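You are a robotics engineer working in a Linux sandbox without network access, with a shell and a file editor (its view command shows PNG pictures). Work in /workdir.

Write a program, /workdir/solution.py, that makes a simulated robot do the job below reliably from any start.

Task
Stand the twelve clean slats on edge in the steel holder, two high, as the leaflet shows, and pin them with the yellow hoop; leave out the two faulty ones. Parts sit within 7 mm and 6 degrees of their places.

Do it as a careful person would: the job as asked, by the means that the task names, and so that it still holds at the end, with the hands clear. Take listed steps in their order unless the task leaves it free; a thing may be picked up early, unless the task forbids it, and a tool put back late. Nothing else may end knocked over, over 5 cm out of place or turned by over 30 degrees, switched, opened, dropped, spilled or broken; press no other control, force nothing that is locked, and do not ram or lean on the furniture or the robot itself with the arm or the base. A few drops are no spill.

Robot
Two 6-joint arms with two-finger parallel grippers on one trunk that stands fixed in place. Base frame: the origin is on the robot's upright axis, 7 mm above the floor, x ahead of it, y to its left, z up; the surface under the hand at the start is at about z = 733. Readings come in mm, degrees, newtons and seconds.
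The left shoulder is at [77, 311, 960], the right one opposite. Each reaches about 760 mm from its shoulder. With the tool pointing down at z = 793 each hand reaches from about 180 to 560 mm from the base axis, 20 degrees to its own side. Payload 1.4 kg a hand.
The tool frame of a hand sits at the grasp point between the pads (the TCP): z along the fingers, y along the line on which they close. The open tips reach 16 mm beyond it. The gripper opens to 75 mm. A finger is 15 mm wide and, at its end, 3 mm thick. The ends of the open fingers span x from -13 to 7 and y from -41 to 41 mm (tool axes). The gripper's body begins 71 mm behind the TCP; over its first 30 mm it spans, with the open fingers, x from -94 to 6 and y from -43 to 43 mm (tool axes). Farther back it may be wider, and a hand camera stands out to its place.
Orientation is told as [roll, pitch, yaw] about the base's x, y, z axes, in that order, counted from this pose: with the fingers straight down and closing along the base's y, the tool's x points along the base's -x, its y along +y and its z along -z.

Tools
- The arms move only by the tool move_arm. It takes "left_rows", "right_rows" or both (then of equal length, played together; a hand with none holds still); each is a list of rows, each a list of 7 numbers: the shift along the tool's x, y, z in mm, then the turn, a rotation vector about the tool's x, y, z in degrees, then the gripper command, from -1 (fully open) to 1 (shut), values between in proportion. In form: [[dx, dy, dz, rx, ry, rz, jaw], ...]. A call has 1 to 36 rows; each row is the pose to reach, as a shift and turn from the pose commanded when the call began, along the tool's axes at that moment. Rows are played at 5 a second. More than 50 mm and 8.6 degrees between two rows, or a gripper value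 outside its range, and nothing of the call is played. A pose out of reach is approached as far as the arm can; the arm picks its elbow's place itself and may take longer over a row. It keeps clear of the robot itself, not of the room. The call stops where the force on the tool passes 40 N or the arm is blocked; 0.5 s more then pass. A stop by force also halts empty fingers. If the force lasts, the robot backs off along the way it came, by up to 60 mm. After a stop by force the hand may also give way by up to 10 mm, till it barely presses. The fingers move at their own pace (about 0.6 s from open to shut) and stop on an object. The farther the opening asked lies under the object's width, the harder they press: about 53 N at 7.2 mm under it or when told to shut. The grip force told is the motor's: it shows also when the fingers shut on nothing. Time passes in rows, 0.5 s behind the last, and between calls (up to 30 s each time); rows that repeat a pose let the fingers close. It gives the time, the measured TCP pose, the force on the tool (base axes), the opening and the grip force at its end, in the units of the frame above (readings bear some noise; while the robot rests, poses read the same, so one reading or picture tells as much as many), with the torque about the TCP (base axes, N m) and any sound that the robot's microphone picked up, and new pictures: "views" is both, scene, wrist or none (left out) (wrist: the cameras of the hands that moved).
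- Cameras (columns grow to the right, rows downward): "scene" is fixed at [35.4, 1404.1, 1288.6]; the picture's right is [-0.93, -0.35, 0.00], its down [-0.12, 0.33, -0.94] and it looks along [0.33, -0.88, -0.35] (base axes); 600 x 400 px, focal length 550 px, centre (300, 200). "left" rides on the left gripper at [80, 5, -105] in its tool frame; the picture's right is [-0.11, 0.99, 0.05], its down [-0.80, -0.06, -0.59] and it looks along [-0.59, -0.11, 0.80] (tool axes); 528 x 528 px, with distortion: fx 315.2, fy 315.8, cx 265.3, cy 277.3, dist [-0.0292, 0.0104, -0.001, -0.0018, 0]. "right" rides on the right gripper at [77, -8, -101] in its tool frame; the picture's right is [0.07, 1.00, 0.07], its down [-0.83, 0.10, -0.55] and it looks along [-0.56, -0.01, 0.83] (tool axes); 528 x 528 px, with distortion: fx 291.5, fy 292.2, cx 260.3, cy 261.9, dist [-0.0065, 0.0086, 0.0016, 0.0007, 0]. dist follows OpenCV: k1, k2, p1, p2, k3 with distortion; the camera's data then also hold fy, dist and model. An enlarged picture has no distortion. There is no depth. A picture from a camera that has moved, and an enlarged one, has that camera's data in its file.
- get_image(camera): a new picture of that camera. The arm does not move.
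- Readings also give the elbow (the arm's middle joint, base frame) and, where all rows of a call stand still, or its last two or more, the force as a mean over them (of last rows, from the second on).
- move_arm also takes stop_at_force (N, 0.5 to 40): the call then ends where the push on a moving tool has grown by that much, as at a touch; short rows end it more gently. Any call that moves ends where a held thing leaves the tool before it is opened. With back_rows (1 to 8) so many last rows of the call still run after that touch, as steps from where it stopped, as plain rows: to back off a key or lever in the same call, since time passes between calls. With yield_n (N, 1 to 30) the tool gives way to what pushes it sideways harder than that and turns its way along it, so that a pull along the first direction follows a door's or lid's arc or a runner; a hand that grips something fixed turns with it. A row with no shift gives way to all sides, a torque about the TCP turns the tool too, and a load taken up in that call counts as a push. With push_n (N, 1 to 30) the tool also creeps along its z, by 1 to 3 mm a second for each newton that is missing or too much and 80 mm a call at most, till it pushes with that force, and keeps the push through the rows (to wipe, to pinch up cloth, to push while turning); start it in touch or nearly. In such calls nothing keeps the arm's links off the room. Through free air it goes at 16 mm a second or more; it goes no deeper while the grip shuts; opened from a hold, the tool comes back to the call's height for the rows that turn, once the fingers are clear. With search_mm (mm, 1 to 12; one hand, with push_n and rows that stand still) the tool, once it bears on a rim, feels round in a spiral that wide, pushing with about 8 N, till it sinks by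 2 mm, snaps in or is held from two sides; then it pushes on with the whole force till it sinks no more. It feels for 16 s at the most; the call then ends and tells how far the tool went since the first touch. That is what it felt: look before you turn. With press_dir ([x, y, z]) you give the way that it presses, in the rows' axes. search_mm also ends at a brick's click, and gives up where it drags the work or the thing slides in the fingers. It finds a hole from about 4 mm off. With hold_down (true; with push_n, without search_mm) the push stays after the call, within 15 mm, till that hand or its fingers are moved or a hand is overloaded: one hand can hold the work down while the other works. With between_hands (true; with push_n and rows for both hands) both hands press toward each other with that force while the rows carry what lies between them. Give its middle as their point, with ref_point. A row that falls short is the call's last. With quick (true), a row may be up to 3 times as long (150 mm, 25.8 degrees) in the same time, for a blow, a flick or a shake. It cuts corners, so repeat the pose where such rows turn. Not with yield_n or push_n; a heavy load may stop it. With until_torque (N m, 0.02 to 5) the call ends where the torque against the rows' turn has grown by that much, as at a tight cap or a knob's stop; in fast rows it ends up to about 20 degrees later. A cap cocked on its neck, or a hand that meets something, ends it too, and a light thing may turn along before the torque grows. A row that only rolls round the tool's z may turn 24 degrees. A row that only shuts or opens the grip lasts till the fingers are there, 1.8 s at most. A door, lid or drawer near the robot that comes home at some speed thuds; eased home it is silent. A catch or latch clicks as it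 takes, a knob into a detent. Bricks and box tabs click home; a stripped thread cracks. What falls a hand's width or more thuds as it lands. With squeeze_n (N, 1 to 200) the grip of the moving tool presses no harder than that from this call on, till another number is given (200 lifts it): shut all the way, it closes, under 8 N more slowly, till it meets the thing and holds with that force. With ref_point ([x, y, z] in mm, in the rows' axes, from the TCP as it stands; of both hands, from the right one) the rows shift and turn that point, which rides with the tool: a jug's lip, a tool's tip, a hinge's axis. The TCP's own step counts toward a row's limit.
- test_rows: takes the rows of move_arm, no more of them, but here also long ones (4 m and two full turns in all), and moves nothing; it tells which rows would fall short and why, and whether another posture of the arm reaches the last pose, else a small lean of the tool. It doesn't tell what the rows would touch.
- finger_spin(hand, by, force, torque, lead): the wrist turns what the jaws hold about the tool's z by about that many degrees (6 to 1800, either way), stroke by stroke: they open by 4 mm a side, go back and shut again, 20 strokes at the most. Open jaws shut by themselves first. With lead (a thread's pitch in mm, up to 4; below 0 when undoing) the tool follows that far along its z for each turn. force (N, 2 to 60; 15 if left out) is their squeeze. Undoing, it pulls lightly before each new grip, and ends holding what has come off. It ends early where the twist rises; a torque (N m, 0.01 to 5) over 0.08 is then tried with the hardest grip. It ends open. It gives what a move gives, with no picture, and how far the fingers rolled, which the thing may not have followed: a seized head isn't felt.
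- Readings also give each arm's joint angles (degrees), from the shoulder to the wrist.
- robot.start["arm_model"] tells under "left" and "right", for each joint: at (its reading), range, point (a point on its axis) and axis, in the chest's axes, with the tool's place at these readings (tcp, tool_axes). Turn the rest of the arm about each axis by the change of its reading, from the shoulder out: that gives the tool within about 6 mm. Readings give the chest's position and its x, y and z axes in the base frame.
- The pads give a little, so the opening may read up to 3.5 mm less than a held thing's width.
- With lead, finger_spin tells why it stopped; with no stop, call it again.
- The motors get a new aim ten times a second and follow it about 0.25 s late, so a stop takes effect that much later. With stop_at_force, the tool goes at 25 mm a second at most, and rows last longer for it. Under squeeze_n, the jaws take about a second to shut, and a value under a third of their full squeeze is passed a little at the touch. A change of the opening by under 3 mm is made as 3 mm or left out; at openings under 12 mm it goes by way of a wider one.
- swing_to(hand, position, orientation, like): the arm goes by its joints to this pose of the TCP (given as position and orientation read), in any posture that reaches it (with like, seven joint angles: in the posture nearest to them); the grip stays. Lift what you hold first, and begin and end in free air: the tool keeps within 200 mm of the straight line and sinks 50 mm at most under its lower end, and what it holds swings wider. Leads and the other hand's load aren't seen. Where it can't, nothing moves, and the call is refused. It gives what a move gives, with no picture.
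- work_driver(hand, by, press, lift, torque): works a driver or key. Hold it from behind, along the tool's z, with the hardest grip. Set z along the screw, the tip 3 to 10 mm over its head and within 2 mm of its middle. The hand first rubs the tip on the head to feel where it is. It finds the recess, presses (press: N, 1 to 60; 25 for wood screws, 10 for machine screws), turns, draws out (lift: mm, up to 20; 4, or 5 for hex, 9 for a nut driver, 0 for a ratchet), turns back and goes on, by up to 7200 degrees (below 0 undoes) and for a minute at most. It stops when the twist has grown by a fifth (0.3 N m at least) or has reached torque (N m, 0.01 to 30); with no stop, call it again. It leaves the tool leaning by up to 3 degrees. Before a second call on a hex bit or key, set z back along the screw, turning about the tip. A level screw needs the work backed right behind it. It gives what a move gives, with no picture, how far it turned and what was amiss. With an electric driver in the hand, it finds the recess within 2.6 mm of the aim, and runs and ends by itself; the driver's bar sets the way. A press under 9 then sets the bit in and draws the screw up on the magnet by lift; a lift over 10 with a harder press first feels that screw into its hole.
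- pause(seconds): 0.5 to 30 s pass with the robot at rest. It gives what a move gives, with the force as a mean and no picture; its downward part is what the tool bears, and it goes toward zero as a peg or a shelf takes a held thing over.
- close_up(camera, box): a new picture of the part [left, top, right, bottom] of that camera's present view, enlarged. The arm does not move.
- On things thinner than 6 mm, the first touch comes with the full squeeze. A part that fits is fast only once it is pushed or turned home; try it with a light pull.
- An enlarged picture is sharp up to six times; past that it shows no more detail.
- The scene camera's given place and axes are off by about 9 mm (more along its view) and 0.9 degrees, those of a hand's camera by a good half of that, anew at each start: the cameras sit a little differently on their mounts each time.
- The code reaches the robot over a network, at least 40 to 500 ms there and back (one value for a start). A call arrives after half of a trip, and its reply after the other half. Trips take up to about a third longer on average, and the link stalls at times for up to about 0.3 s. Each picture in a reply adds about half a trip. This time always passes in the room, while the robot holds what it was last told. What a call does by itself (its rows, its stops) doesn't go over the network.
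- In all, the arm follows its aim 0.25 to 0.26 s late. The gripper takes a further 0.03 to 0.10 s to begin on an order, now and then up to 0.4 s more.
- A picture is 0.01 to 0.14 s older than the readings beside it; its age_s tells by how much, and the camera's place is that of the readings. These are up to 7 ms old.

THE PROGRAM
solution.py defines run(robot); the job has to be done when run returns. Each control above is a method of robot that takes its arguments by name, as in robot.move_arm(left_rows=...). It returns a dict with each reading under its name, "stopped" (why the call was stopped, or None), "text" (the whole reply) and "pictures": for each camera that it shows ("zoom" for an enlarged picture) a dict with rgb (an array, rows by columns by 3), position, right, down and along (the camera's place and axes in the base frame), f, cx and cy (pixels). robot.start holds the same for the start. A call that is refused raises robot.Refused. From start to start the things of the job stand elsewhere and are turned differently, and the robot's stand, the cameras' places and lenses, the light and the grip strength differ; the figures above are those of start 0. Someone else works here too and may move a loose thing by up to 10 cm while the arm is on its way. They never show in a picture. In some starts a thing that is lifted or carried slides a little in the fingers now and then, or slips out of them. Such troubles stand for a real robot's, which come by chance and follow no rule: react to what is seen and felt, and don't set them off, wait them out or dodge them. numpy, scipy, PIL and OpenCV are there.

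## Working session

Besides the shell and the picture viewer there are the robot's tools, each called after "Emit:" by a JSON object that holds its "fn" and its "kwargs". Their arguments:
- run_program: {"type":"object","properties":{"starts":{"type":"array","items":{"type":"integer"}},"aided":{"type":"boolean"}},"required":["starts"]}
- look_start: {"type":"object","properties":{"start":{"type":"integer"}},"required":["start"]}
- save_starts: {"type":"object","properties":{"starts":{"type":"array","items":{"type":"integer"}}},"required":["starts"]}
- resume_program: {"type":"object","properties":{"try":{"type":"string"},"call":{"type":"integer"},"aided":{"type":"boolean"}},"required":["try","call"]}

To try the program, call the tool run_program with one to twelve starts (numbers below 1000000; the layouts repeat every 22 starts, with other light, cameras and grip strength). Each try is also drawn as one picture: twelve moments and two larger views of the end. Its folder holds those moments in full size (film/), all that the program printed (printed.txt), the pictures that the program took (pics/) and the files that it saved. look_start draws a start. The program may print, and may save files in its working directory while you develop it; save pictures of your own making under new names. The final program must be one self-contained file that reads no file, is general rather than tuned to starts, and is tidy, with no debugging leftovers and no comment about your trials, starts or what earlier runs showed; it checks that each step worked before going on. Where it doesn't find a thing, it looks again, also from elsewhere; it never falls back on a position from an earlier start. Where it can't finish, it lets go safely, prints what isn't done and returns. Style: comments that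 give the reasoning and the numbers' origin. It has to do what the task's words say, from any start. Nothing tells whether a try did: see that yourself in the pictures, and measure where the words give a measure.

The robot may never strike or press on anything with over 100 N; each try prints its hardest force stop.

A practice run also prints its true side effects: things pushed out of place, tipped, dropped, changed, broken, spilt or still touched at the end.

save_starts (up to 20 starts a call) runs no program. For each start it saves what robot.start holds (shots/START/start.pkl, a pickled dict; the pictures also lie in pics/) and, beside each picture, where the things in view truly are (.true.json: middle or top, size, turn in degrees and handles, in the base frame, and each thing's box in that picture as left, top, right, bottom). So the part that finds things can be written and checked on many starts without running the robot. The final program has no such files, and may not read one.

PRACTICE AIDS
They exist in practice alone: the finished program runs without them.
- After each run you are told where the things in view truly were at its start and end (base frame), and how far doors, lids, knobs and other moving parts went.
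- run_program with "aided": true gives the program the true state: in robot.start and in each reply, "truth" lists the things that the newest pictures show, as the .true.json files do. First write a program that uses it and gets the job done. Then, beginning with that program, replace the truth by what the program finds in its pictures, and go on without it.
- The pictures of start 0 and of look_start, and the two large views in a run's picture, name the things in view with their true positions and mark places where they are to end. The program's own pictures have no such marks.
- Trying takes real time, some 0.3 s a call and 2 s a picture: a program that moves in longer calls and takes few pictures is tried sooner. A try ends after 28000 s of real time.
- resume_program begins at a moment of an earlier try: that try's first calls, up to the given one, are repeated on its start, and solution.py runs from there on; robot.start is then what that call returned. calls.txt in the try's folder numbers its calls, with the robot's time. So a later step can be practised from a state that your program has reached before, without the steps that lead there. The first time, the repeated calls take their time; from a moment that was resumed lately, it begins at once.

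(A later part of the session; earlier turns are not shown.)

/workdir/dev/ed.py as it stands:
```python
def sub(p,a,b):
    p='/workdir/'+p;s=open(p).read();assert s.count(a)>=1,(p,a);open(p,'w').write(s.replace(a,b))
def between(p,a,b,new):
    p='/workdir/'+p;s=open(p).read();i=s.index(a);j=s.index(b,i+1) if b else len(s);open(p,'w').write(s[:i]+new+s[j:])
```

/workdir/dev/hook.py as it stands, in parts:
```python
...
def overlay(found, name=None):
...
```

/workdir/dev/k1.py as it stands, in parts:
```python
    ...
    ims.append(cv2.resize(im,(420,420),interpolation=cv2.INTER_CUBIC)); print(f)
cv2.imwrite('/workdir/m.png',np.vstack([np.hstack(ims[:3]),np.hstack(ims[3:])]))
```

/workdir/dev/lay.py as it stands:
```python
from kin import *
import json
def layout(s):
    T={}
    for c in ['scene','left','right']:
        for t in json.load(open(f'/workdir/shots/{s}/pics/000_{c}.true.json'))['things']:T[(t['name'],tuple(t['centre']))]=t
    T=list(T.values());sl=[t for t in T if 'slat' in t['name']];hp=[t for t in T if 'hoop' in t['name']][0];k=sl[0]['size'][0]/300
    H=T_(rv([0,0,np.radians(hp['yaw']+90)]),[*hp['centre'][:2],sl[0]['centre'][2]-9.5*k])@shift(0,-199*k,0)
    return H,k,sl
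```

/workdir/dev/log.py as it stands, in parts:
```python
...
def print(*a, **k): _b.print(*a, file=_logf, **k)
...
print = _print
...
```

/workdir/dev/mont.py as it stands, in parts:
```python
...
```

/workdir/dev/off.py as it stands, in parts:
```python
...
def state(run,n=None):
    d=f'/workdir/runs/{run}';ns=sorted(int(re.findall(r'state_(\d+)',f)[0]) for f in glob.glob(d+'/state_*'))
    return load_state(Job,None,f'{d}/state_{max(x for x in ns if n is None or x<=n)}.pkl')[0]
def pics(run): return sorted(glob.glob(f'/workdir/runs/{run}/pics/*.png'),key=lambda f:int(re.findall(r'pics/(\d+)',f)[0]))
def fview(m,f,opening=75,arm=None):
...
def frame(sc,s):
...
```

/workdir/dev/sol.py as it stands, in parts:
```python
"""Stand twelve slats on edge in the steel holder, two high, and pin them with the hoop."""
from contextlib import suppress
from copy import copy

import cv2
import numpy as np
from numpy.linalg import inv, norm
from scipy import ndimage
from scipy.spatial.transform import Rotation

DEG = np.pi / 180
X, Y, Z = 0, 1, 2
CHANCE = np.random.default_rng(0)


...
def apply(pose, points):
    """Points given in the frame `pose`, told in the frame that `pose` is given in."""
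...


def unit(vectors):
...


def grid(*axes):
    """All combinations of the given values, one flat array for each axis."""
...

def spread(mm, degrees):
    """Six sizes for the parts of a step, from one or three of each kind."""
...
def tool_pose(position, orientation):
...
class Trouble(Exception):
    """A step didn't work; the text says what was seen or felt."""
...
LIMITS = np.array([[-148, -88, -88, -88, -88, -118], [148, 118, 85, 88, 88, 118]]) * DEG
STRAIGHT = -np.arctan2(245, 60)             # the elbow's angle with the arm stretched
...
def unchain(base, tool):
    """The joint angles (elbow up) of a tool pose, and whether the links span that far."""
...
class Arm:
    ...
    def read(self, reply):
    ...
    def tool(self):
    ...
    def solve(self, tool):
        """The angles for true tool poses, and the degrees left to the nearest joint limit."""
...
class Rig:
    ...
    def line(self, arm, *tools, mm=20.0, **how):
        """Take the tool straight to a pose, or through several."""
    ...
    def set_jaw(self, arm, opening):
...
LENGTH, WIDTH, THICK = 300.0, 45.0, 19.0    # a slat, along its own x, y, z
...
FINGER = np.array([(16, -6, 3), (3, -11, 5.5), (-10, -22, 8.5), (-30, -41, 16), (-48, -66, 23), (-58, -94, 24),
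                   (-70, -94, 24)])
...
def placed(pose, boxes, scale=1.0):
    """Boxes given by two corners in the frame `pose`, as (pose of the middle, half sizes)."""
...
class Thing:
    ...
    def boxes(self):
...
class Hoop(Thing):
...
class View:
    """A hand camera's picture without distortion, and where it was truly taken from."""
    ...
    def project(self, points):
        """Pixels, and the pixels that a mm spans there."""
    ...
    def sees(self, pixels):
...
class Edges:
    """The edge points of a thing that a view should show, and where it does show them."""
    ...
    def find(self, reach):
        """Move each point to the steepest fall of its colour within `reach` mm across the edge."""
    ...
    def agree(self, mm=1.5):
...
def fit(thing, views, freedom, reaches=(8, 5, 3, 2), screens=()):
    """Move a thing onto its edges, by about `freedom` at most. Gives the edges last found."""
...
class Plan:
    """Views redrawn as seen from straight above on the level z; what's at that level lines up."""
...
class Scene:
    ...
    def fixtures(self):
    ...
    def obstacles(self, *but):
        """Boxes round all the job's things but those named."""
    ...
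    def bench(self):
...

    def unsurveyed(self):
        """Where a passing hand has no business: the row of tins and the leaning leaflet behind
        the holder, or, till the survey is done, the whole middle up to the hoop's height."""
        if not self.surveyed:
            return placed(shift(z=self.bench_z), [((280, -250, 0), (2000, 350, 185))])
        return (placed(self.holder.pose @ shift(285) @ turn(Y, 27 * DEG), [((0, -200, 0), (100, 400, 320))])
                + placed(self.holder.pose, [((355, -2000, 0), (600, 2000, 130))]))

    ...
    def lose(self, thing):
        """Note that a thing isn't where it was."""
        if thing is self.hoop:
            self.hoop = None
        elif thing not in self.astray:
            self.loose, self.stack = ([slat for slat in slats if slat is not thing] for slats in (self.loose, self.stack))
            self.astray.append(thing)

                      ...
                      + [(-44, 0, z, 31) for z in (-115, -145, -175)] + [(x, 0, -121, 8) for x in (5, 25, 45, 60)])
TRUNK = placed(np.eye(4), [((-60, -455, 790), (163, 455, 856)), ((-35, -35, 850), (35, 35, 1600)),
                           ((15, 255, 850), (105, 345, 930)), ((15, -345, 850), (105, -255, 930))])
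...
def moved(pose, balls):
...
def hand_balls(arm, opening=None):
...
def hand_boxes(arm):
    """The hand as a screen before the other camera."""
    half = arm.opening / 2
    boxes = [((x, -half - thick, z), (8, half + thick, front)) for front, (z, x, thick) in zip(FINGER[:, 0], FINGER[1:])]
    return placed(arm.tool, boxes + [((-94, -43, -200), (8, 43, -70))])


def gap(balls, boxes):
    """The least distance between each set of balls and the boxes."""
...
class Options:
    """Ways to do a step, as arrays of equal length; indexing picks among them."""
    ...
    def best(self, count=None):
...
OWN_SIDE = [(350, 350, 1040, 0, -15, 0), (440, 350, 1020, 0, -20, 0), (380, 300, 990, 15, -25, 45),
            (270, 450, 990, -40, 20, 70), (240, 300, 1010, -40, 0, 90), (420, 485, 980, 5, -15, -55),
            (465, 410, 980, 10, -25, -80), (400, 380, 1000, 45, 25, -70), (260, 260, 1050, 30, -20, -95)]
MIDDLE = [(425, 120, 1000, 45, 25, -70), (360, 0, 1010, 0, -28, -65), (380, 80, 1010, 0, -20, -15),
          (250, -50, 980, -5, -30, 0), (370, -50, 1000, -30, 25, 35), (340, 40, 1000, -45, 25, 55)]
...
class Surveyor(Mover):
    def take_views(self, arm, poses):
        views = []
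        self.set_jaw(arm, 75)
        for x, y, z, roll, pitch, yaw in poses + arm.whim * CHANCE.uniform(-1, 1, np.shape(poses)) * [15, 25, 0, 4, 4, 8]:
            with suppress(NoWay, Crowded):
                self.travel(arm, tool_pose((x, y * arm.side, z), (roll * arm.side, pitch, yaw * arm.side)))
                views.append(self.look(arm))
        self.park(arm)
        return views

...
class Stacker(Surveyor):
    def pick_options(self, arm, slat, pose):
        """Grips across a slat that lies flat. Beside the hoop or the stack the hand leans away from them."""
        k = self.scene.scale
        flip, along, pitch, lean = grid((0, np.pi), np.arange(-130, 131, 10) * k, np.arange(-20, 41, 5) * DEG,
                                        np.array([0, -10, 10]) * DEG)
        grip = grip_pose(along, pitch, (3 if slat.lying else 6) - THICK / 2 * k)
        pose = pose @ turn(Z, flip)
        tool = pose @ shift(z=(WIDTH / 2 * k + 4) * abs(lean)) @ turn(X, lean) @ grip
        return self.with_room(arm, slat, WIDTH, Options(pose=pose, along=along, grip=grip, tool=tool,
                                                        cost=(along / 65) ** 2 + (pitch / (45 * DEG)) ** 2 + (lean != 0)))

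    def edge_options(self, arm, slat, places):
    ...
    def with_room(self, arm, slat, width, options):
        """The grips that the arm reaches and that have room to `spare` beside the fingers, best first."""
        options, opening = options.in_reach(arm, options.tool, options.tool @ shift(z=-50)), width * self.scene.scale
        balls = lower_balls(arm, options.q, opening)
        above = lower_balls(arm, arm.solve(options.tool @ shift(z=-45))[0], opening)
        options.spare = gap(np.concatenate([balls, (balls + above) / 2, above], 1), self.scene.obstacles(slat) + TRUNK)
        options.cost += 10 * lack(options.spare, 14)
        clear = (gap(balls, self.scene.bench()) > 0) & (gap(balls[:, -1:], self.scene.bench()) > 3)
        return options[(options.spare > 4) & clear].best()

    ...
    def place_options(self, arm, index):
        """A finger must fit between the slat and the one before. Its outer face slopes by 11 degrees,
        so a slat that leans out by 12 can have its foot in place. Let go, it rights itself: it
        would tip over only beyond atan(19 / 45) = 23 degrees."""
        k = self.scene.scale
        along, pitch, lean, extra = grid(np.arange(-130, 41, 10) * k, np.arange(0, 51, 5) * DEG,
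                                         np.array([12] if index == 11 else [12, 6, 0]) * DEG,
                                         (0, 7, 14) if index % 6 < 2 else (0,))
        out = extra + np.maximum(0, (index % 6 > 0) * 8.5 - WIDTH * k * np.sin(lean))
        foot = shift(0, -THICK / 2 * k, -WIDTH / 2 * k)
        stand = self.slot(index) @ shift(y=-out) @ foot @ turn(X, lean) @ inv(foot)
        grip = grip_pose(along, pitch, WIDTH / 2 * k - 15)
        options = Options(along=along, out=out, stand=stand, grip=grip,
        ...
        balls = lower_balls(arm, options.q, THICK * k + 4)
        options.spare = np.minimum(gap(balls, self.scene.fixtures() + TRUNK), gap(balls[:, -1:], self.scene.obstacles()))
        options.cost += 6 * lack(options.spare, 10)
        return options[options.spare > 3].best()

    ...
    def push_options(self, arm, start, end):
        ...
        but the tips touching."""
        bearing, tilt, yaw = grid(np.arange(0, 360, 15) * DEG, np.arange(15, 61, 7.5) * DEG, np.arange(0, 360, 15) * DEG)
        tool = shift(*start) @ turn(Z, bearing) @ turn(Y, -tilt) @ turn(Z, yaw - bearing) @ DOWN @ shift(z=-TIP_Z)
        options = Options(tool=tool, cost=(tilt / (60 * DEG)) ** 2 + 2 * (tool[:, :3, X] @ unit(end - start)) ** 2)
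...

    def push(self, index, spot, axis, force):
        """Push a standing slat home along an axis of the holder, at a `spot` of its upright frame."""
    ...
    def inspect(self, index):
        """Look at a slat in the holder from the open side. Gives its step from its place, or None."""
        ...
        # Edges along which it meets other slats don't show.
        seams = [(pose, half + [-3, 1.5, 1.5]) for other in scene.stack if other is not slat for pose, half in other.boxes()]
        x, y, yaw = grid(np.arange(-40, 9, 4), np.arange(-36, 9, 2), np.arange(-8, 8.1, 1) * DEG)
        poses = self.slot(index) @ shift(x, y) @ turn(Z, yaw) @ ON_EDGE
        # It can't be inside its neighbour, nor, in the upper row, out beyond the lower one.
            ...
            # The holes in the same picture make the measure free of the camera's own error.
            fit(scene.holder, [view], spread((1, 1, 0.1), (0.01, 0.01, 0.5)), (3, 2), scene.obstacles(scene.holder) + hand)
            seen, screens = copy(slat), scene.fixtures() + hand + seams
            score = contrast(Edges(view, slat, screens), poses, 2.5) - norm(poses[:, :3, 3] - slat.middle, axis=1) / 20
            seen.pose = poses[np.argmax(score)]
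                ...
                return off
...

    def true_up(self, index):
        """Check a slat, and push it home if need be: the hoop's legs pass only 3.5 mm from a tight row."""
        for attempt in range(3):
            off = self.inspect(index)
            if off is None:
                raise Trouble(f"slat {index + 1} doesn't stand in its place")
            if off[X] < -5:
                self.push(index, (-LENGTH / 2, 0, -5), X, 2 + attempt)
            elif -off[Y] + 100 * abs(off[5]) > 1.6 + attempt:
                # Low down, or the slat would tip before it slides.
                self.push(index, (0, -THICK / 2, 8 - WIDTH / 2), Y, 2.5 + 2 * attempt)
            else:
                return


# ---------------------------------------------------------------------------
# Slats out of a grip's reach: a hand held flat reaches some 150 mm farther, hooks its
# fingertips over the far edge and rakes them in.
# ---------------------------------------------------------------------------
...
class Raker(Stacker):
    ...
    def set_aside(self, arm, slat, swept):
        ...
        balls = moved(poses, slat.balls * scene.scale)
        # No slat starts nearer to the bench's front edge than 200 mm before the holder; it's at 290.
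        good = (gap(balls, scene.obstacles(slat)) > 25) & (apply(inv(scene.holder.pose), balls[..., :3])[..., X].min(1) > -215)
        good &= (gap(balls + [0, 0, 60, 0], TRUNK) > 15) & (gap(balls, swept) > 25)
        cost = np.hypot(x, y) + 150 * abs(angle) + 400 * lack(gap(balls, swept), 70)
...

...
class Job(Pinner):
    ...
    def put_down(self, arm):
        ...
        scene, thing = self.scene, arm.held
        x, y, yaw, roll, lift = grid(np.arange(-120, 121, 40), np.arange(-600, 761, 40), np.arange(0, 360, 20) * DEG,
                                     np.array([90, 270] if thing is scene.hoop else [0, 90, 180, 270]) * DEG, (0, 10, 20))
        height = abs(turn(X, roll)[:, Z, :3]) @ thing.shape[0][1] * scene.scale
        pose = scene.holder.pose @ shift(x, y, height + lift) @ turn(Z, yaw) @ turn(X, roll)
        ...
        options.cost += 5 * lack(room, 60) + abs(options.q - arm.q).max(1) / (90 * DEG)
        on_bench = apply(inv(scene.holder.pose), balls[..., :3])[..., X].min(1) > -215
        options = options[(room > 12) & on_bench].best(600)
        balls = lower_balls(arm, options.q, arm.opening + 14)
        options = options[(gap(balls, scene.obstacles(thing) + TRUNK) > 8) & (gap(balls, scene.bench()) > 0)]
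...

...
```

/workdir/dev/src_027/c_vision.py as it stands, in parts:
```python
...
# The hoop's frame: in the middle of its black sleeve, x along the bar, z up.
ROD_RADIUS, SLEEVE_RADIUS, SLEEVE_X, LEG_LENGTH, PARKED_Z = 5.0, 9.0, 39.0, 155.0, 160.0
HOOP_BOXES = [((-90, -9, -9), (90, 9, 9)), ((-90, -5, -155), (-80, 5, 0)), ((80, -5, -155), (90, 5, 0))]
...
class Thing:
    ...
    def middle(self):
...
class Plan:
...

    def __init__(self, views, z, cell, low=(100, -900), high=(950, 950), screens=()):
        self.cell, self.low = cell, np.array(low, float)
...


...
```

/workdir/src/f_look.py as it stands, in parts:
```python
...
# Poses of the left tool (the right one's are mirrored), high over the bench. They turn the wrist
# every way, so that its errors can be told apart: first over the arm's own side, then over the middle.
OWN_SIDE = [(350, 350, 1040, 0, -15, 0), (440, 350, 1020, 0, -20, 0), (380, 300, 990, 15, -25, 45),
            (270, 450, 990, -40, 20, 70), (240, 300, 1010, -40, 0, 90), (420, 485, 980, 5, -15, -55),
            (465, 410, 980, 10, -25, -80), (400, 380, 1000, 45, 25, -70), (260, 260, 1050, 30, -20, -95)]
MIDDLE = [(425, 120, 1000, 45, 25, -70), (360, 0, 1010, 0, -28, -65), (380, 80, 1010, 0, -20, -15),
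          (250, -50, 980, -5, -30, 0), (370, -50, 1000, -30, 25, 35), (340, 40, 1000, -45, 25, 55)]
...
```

Emit:
{"fn": "resume_program", "kwargs": {"try": "028_start113", "call": 263}}

```text
start 113: the program ran to its end; ended at 537 s after 24 calls; force stops 0; side effects: none; picture: runs/029_start113/film.png
truly, at the start (base frame, mm): clean slat middle [482.0, 185.0, 752.0], turned 0.0 degrees; clean slat middle [474.0, 264.0, 752.0], turned -1.0 degrees; clean slat middle [514.0, 415.0, 752.0], turned 5.0 degrees; clean slat middle [501.0, 492.0, 752.0], turned 0.0 degrees; clean slat middle [494.0, 612.0, 752.0], turned 162.0 degrees; clean slat middle [500.0, -164.0, 752.0], turned -5.0 degrees; clean slat middle [502.0, -240.0, 752.0], turned -2.0 degrees; clean slat middle [490.0, -330.0, 752.0], turned 1.0 degrees; clean slat middle [560.0, -489.0, 752.0], turned -1.0 degrees; clean slat middle [470.0, -613.0, 752.0], turned -177.0 degrees; clean slat middle [725.0, 334.0, 752.0], turned -91.0 degrees; clean slat middle [706.0, -87.0, 752.0], turned 96.0 degrees; yellow keeper hoop middle [496.0, 116.0, 830.0], turned -89.0 degrees; blue-grey slat middle [489.0, 340.0, 752.0], turned 2.0 degrees; knot-ridden slat middle [516.0, -405.0, 752.0], turned 4.0 degrees
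truly, at the end (base frame, mm): clean slat middle [498.0, -21.0, 796.0], turned 1.0 degrees; clean slat middle [474.0, 264.0, 752.0], turned -1.0 degrees; clean slat middle [514.0, 415.0, 752.0], turned 5.0 degrees; clean slat middle [501.0, 492.0, 752.0], turned 0.0 degrees; clean slat middle [494.0, 612.0, 752.0], turned 162.0 degrees; clean slat middle [496.0, 37.0, 796.0], turned 1.0 degrees; clean slat middle [497.0, 18.0, 796.0], turned 1.0 degrees; clean slat middle [497.0, -2.0, 796.0], turned 1.0 degrees; clean slat middle [560.0, -489.0, 752.0], turned -1.0 degrees; clean slat middle [470.0, -613.0, 752.0], turned -177.0 degrees; clean slat middle [725.0, 334.0, 752.0], turned -91.0 degrees; clean slat middle [706.0, -87.0, 752.0], turned 96.0 degrees; yellow keeper hoop middle [496.0, 116.0, 830.0], turned -89.0 degrees; blue-grey slat middle [489.0, 340.0, 752.0], turned 2.0 degrees; knot-ridden slat middle [516.0, -405.0, 752.0], turned 4.0 degrees
Not done: only 4 of the 12 slats stand in the holder; the hoop doesn't pin them 
real 30 cpu 2
```

Emit:
{"fn": "resume_program", "kwargs": {"try": "028_start116", "call": 507}}

```text
start 116: the program ran to its end; ended at 1575 s after 169 calls; force stops 0; side effects: none; picture: runs/030_start116/film.png
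truly, at the start (base frame, mm): clean slat middle [434.0, 364.0, 746.0], turned 8.0 degrees; clean slat middle [398.0, 449.0, 746.0], turned 13.0 degrees; clean slat middle [391.0, 608.0, 746.0], turned 17.0 degrees; clean slat middle [387.0, 694.0, 746.0], turned 18.0 degrees; clean slat middle [369.0, 762.0, 746.0], turned 16.0 degrees; clean slat middle [466.0, 26.0, 746.0], turned 14.0 degrees; clean slat middle [477.0, -59.0, 746.0], turned 9.0 degrees; clean slat middle [471.0, -133.0, 746.0], turned 5.0 degrees; clean slat middle [540.0, -285.0, 746.0], turned 13.0 degrees; clean slat middle [699.0, -371.0, 746.0], turned 11.0 degrees; clean slat middle [648.0, 576.0, 746.0], turned -78.0 degrees; clean slat middle [765.0, -118.0, 746.0], turned -62.0 degrees; yellow keeper hoop middle [455.0, 306.0, 823.0], turned -82.0 degrees; knot-ridden slat middle [539.0, -199.0, 746.0], turned 7.0 degrees; blue-grey slat middle [420.0, 528.0, 746.0], turned 9.0 degrees
truly, at the end (base frame, mm): clean slat middle [476.0, 151.0, 789.0], turned 8.0 degrees; clean slat middle [474.0, 170.0, 789.0], turned 8.0 degrees; clean slat middle [479.0, 132.0, 789.0], turned 8.0 degrees; clean slat middle [474.0, 171.0, 835.0], turned 8.0 degrees; clean slat middle [476.0, 152.0, 835.0], turned 8.0 degrees; clean slat middle [466.0, 228.0, 789.0], turned 8.0 degrees; clean slat middle [468.0, 209.0, 789.0], turned 8.0 degrees; clean slat middle [471.0, 190.0, 789.0], turned 8.0 degrees; clean slat middle [466.0, 228.0, 835.0], turned 8.0 degrees; clean slat middle [468.0, 209.0, 835.0], turned 8.0 degrees; clean slat middle [479.0, 133.0, 835.0], turned 8.0 degrees; clean slat middle [471.0, 190.0, 835.0], turned -172.0 degrees; yellow keeper hoop middle [481.0, 116.0, 824.0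], turned -82.0 degrees; blue-grey slat middle [419.0, 528.0, 746.0], turned 9.0 degrees; knot-ridden slat middle [539.0, -197.0, 746.0], turned 7.0 degrees
Done 
real 288 cpu 14
```

```bash
cd /workdir/dev; export OMP_NUM_THREADS=1 OPENBLAS_NUM_THREADS=1; cat > k5.py <<'E'
from off import *
from lay import layout
run='025_start80';s=80
n=min(int(re.findall(r'state_(\d+)',f)[0]) for f in glob.glob('/workdir/runs/'+run+'/state_*'));m=state(run,n)
H,k,T=layout(s%22);F=frame(m.scene,s%22);sc=m.scene
for x in sc.loose:
    t=min(T,key=lambda t:norm(apply(F,x.middle)-t['centre']));e=x.pose[:3,:3].T@(apply(F,x.middle)-t['centre'])
    if norm(e[:2])>5: print(x.middle,e,x.flaw);bad=x
ims=[]
for f in pics(run)[:33]:
    if 'scene' in f or int(re.findall(r'pics/(\d+)',f)[0])==0: continue
    v=fview(m,f);e=Edges(v,bad,sc.fixtures()).find(3)
    if len(e.found)>25: ims+=overlay([e]);print(f[-14:],len(e.found),e.agree().sum())
ims=[cv2.resize(i,(400,400)) for i in ims[:8]];ims+=[ims[0]*0]*(8-len(ims))
cv2.imwrite('/workdir/m.png',np.vstack([np.hstack(ims[:4]),np.hstack(ims[4:])]))
E
python3 k5.py; grep sight ../runs/025_start80/log.txt | cut -c1-70
```

```text
[ 351.  -456.2  748.5] [ 5.1 -0.5 -0. ] 0.13656931303990127
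[ 276.6 -549.3  748.5] [ 5.1 -2.6 -0. ] 0.0
[ 296.8 -680.7  748.5] [-19.8  -1.   -0. ] 0.0
s/026_left.png 50 38
/035_right.png 35 29
s/057_left.png 31 17
  69   153   sight [-0.2  0.2 -0.1] 1.0 bend 83
  96   205   sight [-0.   0.4 -0.2] 1.0 bend 89
 122   254   sight [ 0.3  0.1 -0.1] 1.0 bend 94
 148   308   sight [ 0.8 -0.1 -0.2] 1.0 bend 69
 175   374   sight [ 0.7  0.3 -0.8] 1.0 bend 77
 202   436   sight [ 1.   0.4 -0.4] 1.0 bend 74
 229   503   sight [-0.1  0.2 -0.7] 1.0 bend 57
 256   556   sight [-0.3 -0.3 -0.5] 1.0 bend 88
 280   600   sight [25.1 -0.4 -0.1] 1.0 bend 58
 312   665   sight [ 1.2 -0.1 -0.1] 1.0 bend 60
 338   726   sight [ 1.   0.1 -0.1] 1.0 bend 60
 378   822   sight [ 0.3 -0.1 -0.1] 1.0 bend 53
```

View /workdir/m.png

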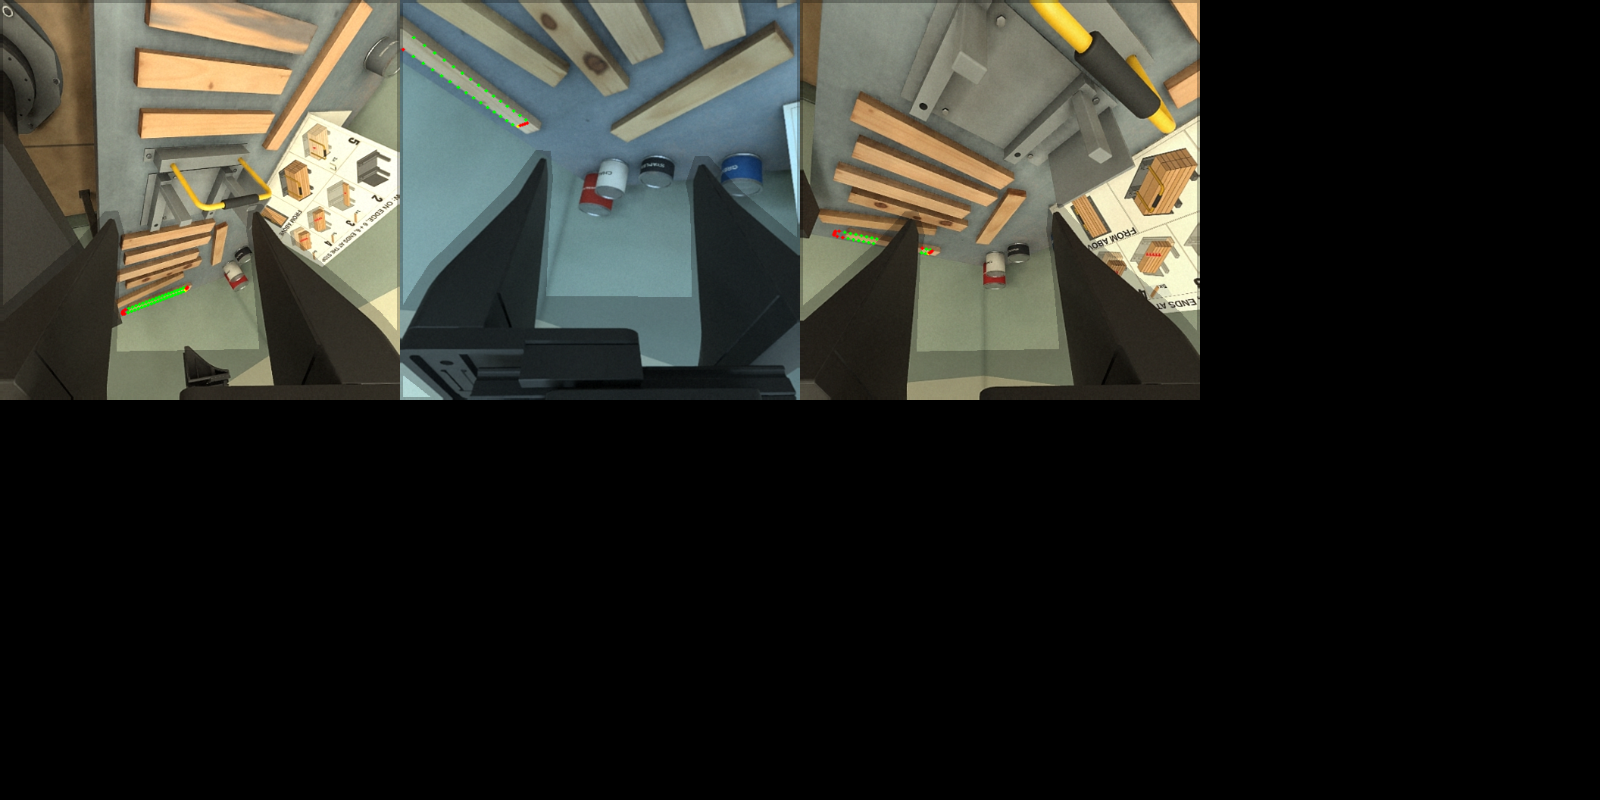

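```bash
cd /workdir/dev; export OMP_NUM_THREADS=1 OPENBLAS_NUM_THREADS=1; cat lay.py | head -30; cat > k6.py <<'E'
from off import *
from lay import layout
m=state('027_start96',70)
def vw(arm,p):
    x,y,z,r,pi,ya=p;tool=tool_pose((x,y*arm.side,z),(r*arm.side,pi,ya*arm.side));q,room=arm.solve(tool)
    arm.motors=q-arm.errors[0];arm.opening=75
    return View(arm,m.robot.start['pictures'][arm.name],arm.told_mount),room
def cover(poses):
    vs=[vw(a,p)[0] for a in m.arms for p in poses]
    P=Plan(vs,760,3.0,(50,-950),(1000,1000))
    return sum(s.astype(int) for _,s in P.layers),P
if __name__=='__main__':
    c,P=cover(OWN_SIDE+MIDDLE)
    im=cv2.applyColorMap(np.uint8(np.clip(c,0,8)*31),cv2.COLORMAP_VIRIDIS);im=cv2.resize(im,None,fx=2,fy=2,interpolation=0)
    worst=[]
    for s in range(22):
        H,k,T=layout(s)
        for t in T:
            a=np.radians(t['turn']);d=np.array([np.cos(a),np.sin(a)])*150;ce=np.array(t['centre'][:2])
            cv2.line(im,*[tuple(((e-P.low)/1.5).astype(int).tolist()) for e in (ce-d,ce+d)],(0,0,255),1)
            ij=((ce+np.linspace(-1,1,11)[:,None]*d-P.low)/3).astype(int);n=c[ij[:,1],ij[:,0]];worst.append((n.mean().round(1),n[0],n[-1],s,ce.round().tolist()))
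    print(*sorted(worst)[:12],sep='\n')
    cv2.imwrite('/workdir/m.png',im.transpose(1,0,2)[::-1,::-1])
E
python3 k6.py
```

```text
from kin import *
import json
def layout(s):
    T={}
    for c in ['scene','left','right']:
        for t in json.load(open(f'/workdir/shots/{s}/pics/000_{c}.true.json'))['things']:T[(t['name'],tuple(t['centre']))]=t
    T=list(T.values());sl=[t for t in T if 'slat' in t['name']];hp=[t for t in T if 'hoop' in t['name']][0];k=sl[0]['size'][0]/300
    H=T_(rv([0,0,np.radians(hp['yaw']+90)]),[*hp['centre'][:2],sl[0]['centre'][2]-9.5*k])@shift(0,-199*k,0)
    return H,k,slTraceback (most recent call last):
  File "/workdir/dev/k6.py", line 19, in <module>
    a=np.radians(t['turn']);d=np.array([np.cos(a),np.sin(a)])*150;ce=np.array(t['centre'][:2])
                 ~^^^^^^^^
KeyError: 'turn'
```

```bash
cd /workdir/dev; export OMP_NUM_THREADS=1 OPENBLAS_NUM_THREADS=1; sed -i "s/t\['turn'\]/t['yaw']/" k6.py; python3 k6.py | sed 's/np\.[a-z0-9]*//g'
```

```text
((1.2), (0), (2), 2, [249.0, 665.0])
((1.3), (0), (1), 14, [323.0, -684.0])
((1.4), (3), (0), 20, [410.0, 787.0])
((1.5), (0), (6), 14, [277.0, -547.0])
((1.5), (1), (1), 6, [369.0, 762.0])
((1.5), (1), (2), 8, [558.0, 752.0])
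((1.5), (2), (1), 12, [375.0, 706.0])
((1.6), (1), (2), 6, [387.0, 694.0])
((1.7), (0), (4), 0, [319.0, -574.0])
((1.8), (2), (0), 7, [548.0, -704.0])
((1.9), (3), (1), 5, [433.0, 733.0])
((2.1), (2), (2), 13, [445.0, -688.0])
```

View /workdir/m.png

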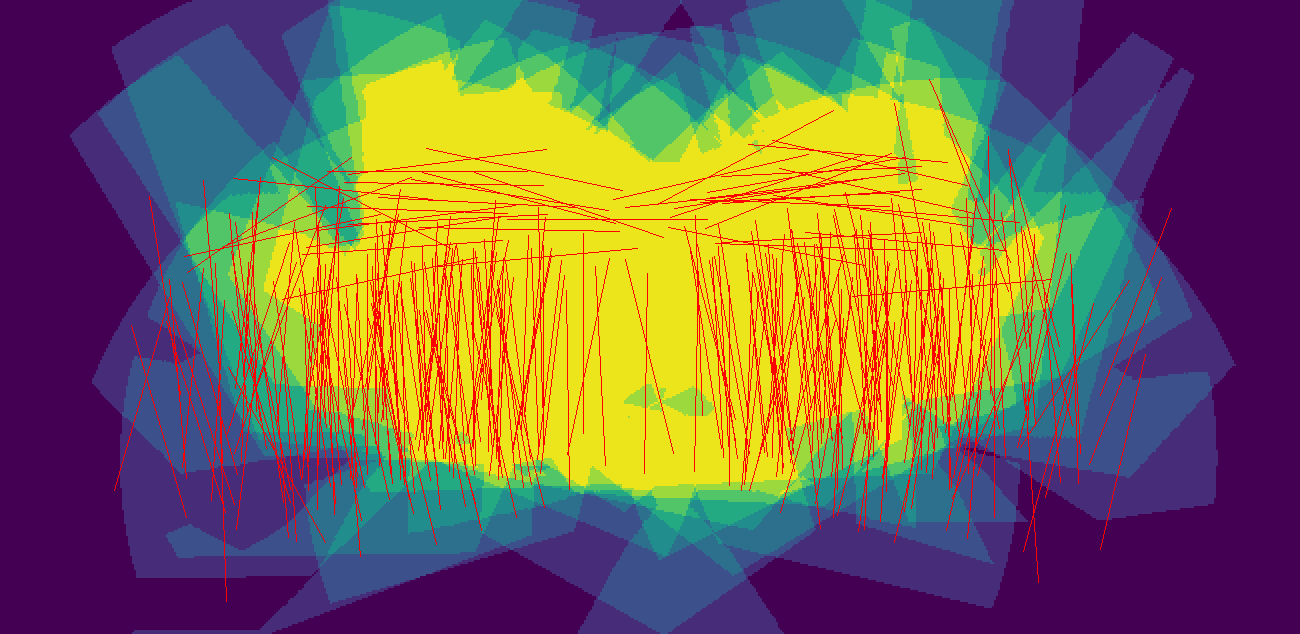

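```bash
cd /workdir/dev; export OMP_NUM_THREADS=1 OPENBLAS_NUM_THREADS=1; cat > k7.py <<'E'
from k6 import *
rng=np.random.default_rng(0)
x,y=grid(np.arange(80,900,25),np.arange(420,930,25))
w=np.exp(-np.maximum(np.hypot((x-450)/1.0,(y-500))-330,0)/70)
def seen(p):
    out=[];rooms=[]
    for a in m.arms:
        X_,Y_,Z_,r,pi,ya=p;tool=tool_pose((X_,Y_*a.side,Z_),(r*a.side,pi,ya*a.side))
        q,sp=unchain(a.told_base,tool);room=np.minimum(q-LIMITS[0],LIMITS[1]-q).min()/DEG
        if not sp or room<12 or q[2]-STRAIGHT<45*DEG: return None
        v=L[a];P=np.c_[x,y*a.side,760+0*x];eye=(tool@a.mount)[:3,3]
        out.append(v.sees(v.project(apply(a.tool@inv(tool),P))[0])&(unit(eye-P)[:,2]>0.5)&(norm(eye-P,axis=1)<620))
        if moved(tool,hand_balls(a,75))[:,2].min()<950: return None
    return np.array(out,int),q
L={a:vw(a,OWN_SIDE[0])[0] for a in m.arms}
def seen0(p):
    out=[]
    for a in m.arms:
        X_,Y_,Z_,r,pi,ya=p;tool=tool_pose((X_,Y_*a.side,Z_),(r*a.side,pi,ya*a.side));v=L[a];P=np.c_[x,y*a.side,760+0*x];eye=(tool@a.mount)[:3,3]
        out.append(v.sees(v.project(apply(a.tool@inv(tool),P))[0])&(unit(eye-P)[:,2]>0.5)&(norm(eye-P,axis=1)<620))
    return np.array(out,int)
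c=sum(seen0(p) for p in OWN_SIDE)
C=[]
while len(C)<2500:
    p=(rng.integers(15,50)*10,rng.integers(40,66)*10,rng.integers(98,107)*10,rng.integers(-8,9)*5,rng.integers(-8,9)*5,rng.integers(-22,23)*5)
    s=seen(p)
    if s: C.append((tuple(map(int,p)),*s))
val=lambda c:(w*(1-0.5**c)).sum()/w.sum()/2
print(val(c))
for i in range(4):
    p,s,q=max(C,key=lambda t:val(c+t[1]));c=c+s;print(p,val(c),q/DEG)
for p in OWN_SIDE: print(p,unchain(m.right.told_base,tool_pose((p[0],-p[1],p[2]),(-p[3],p[4],-p[5])))[0]/DEG)
E
python3 k7.py
```

```text
0.48245953707426364
(350, 580, 1060, 15, 35, -60) 0.6683488632346165 [-25.   12.9  -3.9  66.1 -35.1 -94.4]
(440, 580, 1040, 10, 40, -75) 0.7667554615102495 [ -19.6   26.8  -15.9   62.5  -38.1 -104. ]
(290, 540, 1040, 25, 40, -40) 0.8297408502979121 [-19.7   5.2  13.6  65.3 -45.7 -71.4]
(480, 510, 1060, 20, 40, -65) 0.8706294042293559 [ -8.6  33.5 -29.7  73.8 -42.5 -85.8]
(350, 350, 1040, 0, -15, 0) [-9.8  2.1 -2.1 75.2  2.5 -9.5]
(440, 350, 1020, 0, -20, 0) [ -7.8  16.5 -13.7  67.3   2.7  -7.3]
(380, 300, 990, 15, -25, 45) [  8.6  13.   -1.8  76.5 -28.8  56.4]
(270, 450, 990, -40, 20, 70) [-62.5  11.2  14.6  78.   42.2   9.5]
(240, 300, 1010, -40, 0, 90) [-31.  -54.7  48.8  60.2  19.4  65.2]
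(420, 485, 980, 5, -15, -55) [-27.   24.6 -16.5  74.6  14.1 -80.4]
(465, 410, 980, 10, -25, -80) [-19.8  25.9 -17.4  75.1  26.1 -96.1]
(400, 380, 1000, 45, 25, -70) [  9.7  -9.   39.5  23.4 -37.6 -83.4]
(260, 260, 1050, 30, -20, -95) [ 11.9 -40.4  30.5  66.7  13.5 -73.6]
```

```bash
cd /workdir/dev; export OMP_NUM_THREADS=1 OPENBLAS_NUM_THREADS=1; python3 - <<'E'
from ed import *
sub('dev/k7.py',"w=np.exp(-np.maximum(np.hypot((x-450)/1.0,(y-500))-330,0)/70)","""pts=[]
for s in range(22):
    for t in layout(s)[2]:
        a=np.radians(t['yaw']);pts+=list(np.array(t['centre'][:2])+np.linspace(-1,1,7)[:,None]*[150*np.cos(a),150*np.sin(a)])
pts=abs(np.array(pts));w=np.exp(-np.hypot(x[:,None]-pts[:,0],y[:,None]-pts[:,1]).min(1)/70)""")
sub('dev/k7.py',"0.5**c","0.35**c")
sub('dev/k7.py',"for p in OWN_SIDE: print","if 0: print")
E
python3 k7.py
```

```text
0.5332841456407947
(350, 580, 1060, 15, 35, -60) 0.7406998728817358 [-25.   12.9  -3.9  66.1 -35.1 -94.4]
(440, 580, 1040, 10, 40, -75) 0.8321481643177026 [ -19.6   26.8  -15.9   62.5  -38.1 -104. ]
(220, 530, 1010, 20, 40, -35) 0.8842311500152743 [-24.2  -1.3  26.1  66.4 -43.9 -66. ]
(480, 620, 990, 40, 5, -55) 0.9192182097262314 [-30.4  23.3  -2.2  29.1  -6.8 -89.7]
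```

```bash
cd /workdir/dev; export OMP_NUM_THREADS=1 OPENBLAS_NUM_THREADS=1; python3 - <<'E'
from ed import *
sub('src/f_look.py',"""# every way, so that its errors can be told apart: first over the arm's own side, then over the middle.
""","""# every way, so that its errors can be told apart: first over the arm's own side, then over the
# bench's end and its middle.
""")
between('src/f_look.py',"MIDDLE = [","SLIDE =","""FARTHER = [(220, 530, 1010, 20, 40, -35), (350, 580, 1060, 15, 35, -60), (480, 620, 1010, 35, 15, -60),
           (425, 120, 1000, 45, 25, -70), (360, 0, 1010, 0, -28, -65), (380, 80, 1010, 0, -20, -15),
           (250, -50, 980, -5, -30, 0), (370, -50, 1000, -30, 25, 35), (340, 40, 1000, -45, 25, 55)]
""")
sub('src/f_look.py',"MIDDLE","FARTHER")
sub('src/c_vision.py',"low=(100, -900), high=(950, 950)","low=(50, -950), high=(980, 980)")
sub('dev/k6.py',"MIDDLE","FARTHER")
E
../build.sh dev/hook.py dev/log.py; python3 k6.py | sed 's/np\.[a-z0-9]*//g' | head -6; python3 -c "
from k6 import *
for p in FARTHER[:3]: print([vw(a,p)[1] for a in m.arms], m.left.q/DEG)"
```

```text
((2.9), (2), (4), 2, [249.0, 665.0])
((3.2), (2), (4), 14, [323.0, -684.0])
((3.5), (2), (6), 0, [319.0, -574.0])
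((3.5), (2), (8), 14, [277.0, -547.0])
((3.7), (4), (2), 7, [548.0, -704.0])
((3.8), (4), (4), 13, [445.0, -688.0])
[array(23.2), array(18.4)] [23.9 -1.5 27.6 66.9 43.9 65.9]
[array(21.6), array(18.9)] [24.6 12.8 -1.9 66.3 35.1 94.4]
[array(18.3), array(24.8)] [28.3 25.3 -7.3 38.5 13.2 97.7]
```

View /workdir/m.png

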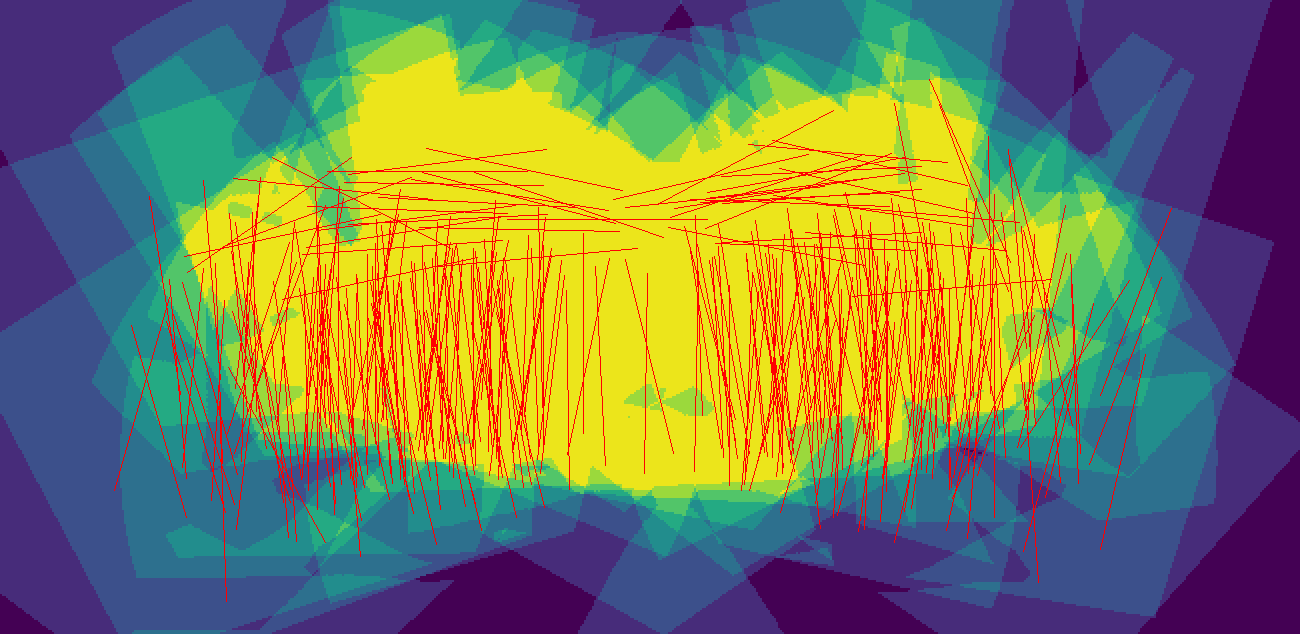

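```bash
cd /workdir; grep -E 'pick|rake|lay|update' runs/027_start105/log.txt | cut -c1-150; grep -h -c ' lay' runs/027_*/log.txt | tr '\n' ' '; awk 'length>120{print FILENAME": "FNR": "length}' src/*.py; python3 -m pyflakes dev/sol.py 2>&1 | head
```

```text
  67   140 pick right [ 402.5 -168.1  757.5] along 20.0 spare 29.6
  92   199 pick right [ 384.8 -251.8  757.5] along 20.0 spare 13.2
 118   246 pick right [ 343.6 -311.4  757.5] along 20.0 spare 22.0
 143   292 pick left [474.1 198.6 757.5] along 20.0 spare 21.5
 170   354 pick left [467.3 272.3 757.5] along -30.0 spare 13.1
 197   414 pick left [513.6 422.  757.5] along -30.0 spare 29.3
 223   478 pick right [ 622.6 -226.   757.5] along 20.0 spare 57.4
 250   529 pick right [ 333.6 -468.2  757.5] along 20.0 spare 22.5
 276   584 pick right [ 446.5 -616.6  757.5] along 10.0 spare 145.2
 302   637 pick left [564.9 499.7 757.5] along -30.0 spare 70.0
 328   700 pick left [513.2 626.6 757.5] along -30.0 spare 216.5
 357   766 rake left [697.1 219.4 757.5] -> [653.8 288.2 757.5] 7
           update gone [] new [(array([635. , 280.9]), 0.0)] missing 0
 365   786 pick left [635.  280.9 757.5] along 30.0 spare 29.0
2 2 0 4 0 0 2 0 2 0 0 2 src/d_survey.py: 70: 122
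src/e_paths.py: 46: 121
src/f_look.py: 42: 122
src/g_slats.py: 38: 122
src/g_slats.py: 83: 121
src/g_slats.py: 198: 121
src/g_slats.py: 233: 125
src/g_slats.py: 243: 123
src/h_rake.py: 106: 127
src/j_job.py: 70: 122
python3.13: No module named pyflakes
```

```bash
cd /workdir/dev; python3 - <<'E'
from ed import *
sub('src/a_base.py','''"""Stand twelve slats on edge in the steel holder, two high, and pin them with the hoop."""''',
'''"""Stand twelve slats on edge in the steel holder, two high, and pin them with the hoop.

The leaflet's order: a slat at the posts, five beside it, six on top, all with their ends at the
stop; then the hoop into the holes beside the row.

1. Survey. The hand cameras photograph the bench. One fit to the slats' edges gives the things'
   places and the errors of the arms' readings. The slats' colour tells the two faulty ones.
2. Slats. Each is picked up, handed to the other hand on edge, measured in the fingers, stood in
   the holder, looked at and pushed home. One that lies too far off is raked nearer first.
3. Hoop. One hand carries it while the other's camera measures its legs against the holes.

A step that fails raises Trouble: the hands are emptied, everything is looked at again, and the
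job goes on from what is seen.
"""''')
sub('src/d_survey.py',"""            self.loose, self.stack = ([slat for slat in slats if slat is not thing] for slats in (self.loose, self.stack))
""","""            self.loose = [slat for slat in self.loose if slat is not thing]
            self.stack = [slat for slat in self.stack if slat is not thing]
""")
sub('src/d_survey.py','''    def unsurveyed(self):''','''    def on_bench(self, balls):
        """Whether each set of balls keeps 75 mm from the bench's front edge, which is 290 mm before the holder."""
        return apply(inv(self.holder.pose), balls[..., :3])[..., X].min(-1) > 75 - 290

    def unsurveyed(self):''')
sub('src/e_paths.py',"""    boxes = [((x, -half - thick, z), (8, half + thick, front)) for front, (z, x, thick) in zip(FINGER[:, 0], FINGER[1:])]
""","""    boxes = [((x, -half - thick, z), (8, half + thick, front))
             for front, (z, x, thick) in zip(FINGER[:, 0], FINGER[1:])]
""")
sub('src/f_look.py',"""        views = []
        self.set_jaw(arm, 75)
        for x, y, z, roll, pitch, yaw in poses + arm.whim * CHANCE.uniform(-1, 1, np.shape(poses)) * [15, 25, 0, 4, 4, 8]:
""","""        \"\"\"Pictures from these poses; after a mishap, from somewhat different ones.\"\"\"
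        views, scatter = [], arm.whim * CHANCE.uniform(-1, 1, np.shape(poses)) * [15, 25, 0, 4, 4, 8]
        self.set_jaw(arm, 75)
        for x, y, z, roll, pitch, yaw in poses + scatter:
""")
sub('src/g_slats.py',"""        return self.with_room(arm, slat, WIDTH, Options(pose=pose, along=along, grip=grip, tool=tool,
                                                        cost=(along / 65) ** 2 + (pitch / (45 * DEG)) ** 2 + (lean != 0)))
""","""        cost = (along / 65) ** 2 + (pitch / (45 * DEG)) ** 2 + (lean != 0)
        return self.with_room(arm, slat, WIDTH, Options(pose=pose, along=along, grip=grip, tool=tool, cost=cost))
""")
sub('src/g_slats.py',"""        options.spare = np.minimum(gap(balls, self.scene.fixtures() + TRUNK), gap(balls[:, -1:], self.scene.obstacles()))
""","""        options.spare = np.minimum(gap(balls, self.scene.fixtures() + TRUNK),
                                   gap(balls[:, CAMERA], self.scene.obstacles()))
""")
sub('src/g_slats.py',"balls[:, -1:]","balls[:, CAMERA]")
sub('src/i_hoop.py',"balls[:, -1:]","balls[:, CAMERA]")
sub('src/e_paths.py',"TRUNK = placed(","CAMERA = slice(-1, None)                    # of an empty hand's balls, the last is its camera\nTRUNK = placed(")
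sub('src/g_slats.py',"""        bearing, tilt, yaw = grid(np.arange(0, 360, 15) * DEG, np.arange(15, 61, 7.5) * DEG, np.arange(0, 360, 15) * DEG)
""","""        circle = np.arange(0, 360, 15) * DEG
        bearing, tilt, yaw = grid(circle, np.arange(15, 61, 7.5) * DEG, circle)
""")
sub('src/g_slats.py',"""        seams = [(pose, half + [-3, 1.5, 1.5]) for other in scene.stack if other is not slat for pose, half in other.boxes()]
""","""        seams = [(pose, half + [-3, 1.5, 1.5])
                 for other in scene.stack if other is not slat for pose, half in other.boxes()]
""")
sub('src/g_slats.py',"""            fit(scene.holder, [view], spread((1, 1, 0.1), (0.01, 0.01, 0.5)), (3, 2), scene.obstacles(scene.holder) + hand)
""","""            fit(scene.holder, [view], spread((1, 1, 0.1), (0.01, 0.01, 0.5)), (3, 2),
                scene.obstacles(scene.holder) + hand)
""")
between('src/g_slats.py',"    def true_up",None,'''    def true_up(self, index):
        """Check a slat, and push it home if need be: the hoop's legs pass only 3.5 mm from a tight row.
        If harder pushes don't close the gap, it may stay, as long as it is within the task's 7 mm."""
        for attempt, slack in enumerate((1.6, 2.6, 3.6, 6.0)):
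            off = self.inspect(index)
            if off is None:
                break
            if -off[X] > max(slack, 5):
                self.push(index, (-LENGTH / 2, 0, -5), X, 2 + attempt)
            elif -off[Y] + 100 * abs(off[5]) > slack:       # the gap at the wider of the two bearers
                # Low down, or the slat would tip before it slides.
                self.push(index, (0, -THICK / 2, 8 - WIDTH / 2), Y, 2.5 + 2 * attempt)
            else:
                return
        raise Trouble(f"slat {index + 1} doesn't stand in its place")


''')
sub('src/g_slats.py',"# the gap at the wider of the two bearers","# the gap over the bearer where it is wider")
between('src/h_rake.py',"        # No slat starts nearer","        good &= (gap(balls + [0, 0, 60","        good = (gap(balls, scene.obstacles(slat)) > 25) & scene.on_bench(balls)\n")
sub('src/j_job.py',"""        on_bench = apply(inv(scene.holder.pose), balls[..., :3])[..., X].min(1) > -215
        options = options[(room > 12) & on_bench].best(600)
""","""        options = options[(room > 12) & scene.on_bench(balls)].best(600)
""")
sub('src/j_job.py',"""        x, y, yaw, roll, lift = grid(np.arange(-120, 121, 40), np.arange(-600, 761, 40), np.arange(0, 360, 20) * DEG,
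                                     np.array([90, 270] if thing is scene.hoop else [0, 90, 180, 270]) * DEG, (0, 10, 20))
""","""        sides = np.array([90, 270] if thing is scene.hoop else [0, 90, 180, 270]) * DEG
        x, y, yaw, roll, lift = grid(np.arange(-120, 121, 40), np.arange(-600, 761, 40), np.arange(0, 360, 20) * DEG,
                                     sides, (0, 10, 20))
""")
E
cd ..; ./build.sh dev/hook.py dev/log.py; awk 'length>120{print FILENAME": "FNR": "length}' src/*.py; cat > dev/unused.py <<'E'
import ast,collections
t=ast.parse(open('/workdir/dev/sol.py').read());use=collections.Counter();defs=set()
for n in ast.walk(t):
    if isinstance(n,ast.Name): (use.update([n.id]) if isinstance(n.ctx,ast.Load) else defs.add(n.id))
    elif isinstance(n,ast.Attribute): (use.update([n.attr]) if isinstance(n.ctx,ast.Load) else defs.add(n.attr))
    elif isinstance(n,(ast.FunctionDef,ast.ClassDef)): defs.add(n.name)
    elif isinstance(n,ast.alias): defs.add(n.asname or n.name)
print(sorted(d for d in defs if not use[d]))
for f in ast.walk(t):
    if isinstance(f,ast.FunctionDef):
        ld={n.id for n in ast.walk(f) if isinstance(n,ast.Name) and isinstance(n.ctx,ast.Load)}
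        st={n.id for n in ast.walk(f) if isinstance(n,ast.Name) and isinstance(n.ctx,ast.Store)}|{a.arg for a in f.args.args}
        if st-ld-{'_','self'}: print(f.name,st-ld-{'_','self'})
E
python3 dev/unused.py
```

```text
['SLEEVE_X', '_', '__getitem__', '__len__', 'run']
outline {'eye'}
```

```bash
cd /workdir/dev; python3 - <<'E'
from ed import *
sub('src/c_vision.py',"ROD_RADIUS, SLEEVE_RADIUS, SLEEVE_X, LEG_LENGTH, PARKED_Z = 5.0, 9.0, 39.0, 155.0, 160.0","ROD_RADIUS, SLEEVE_RADIUS, LEG_LENGTH, PARKED_Z = 5.0, 9.0, 155.0, 160.0")
E
cd ..; ./build.sh dev/hook.py dev/log.py; rm -rf runs/00* runs/01*
```

```text
(no output)
```

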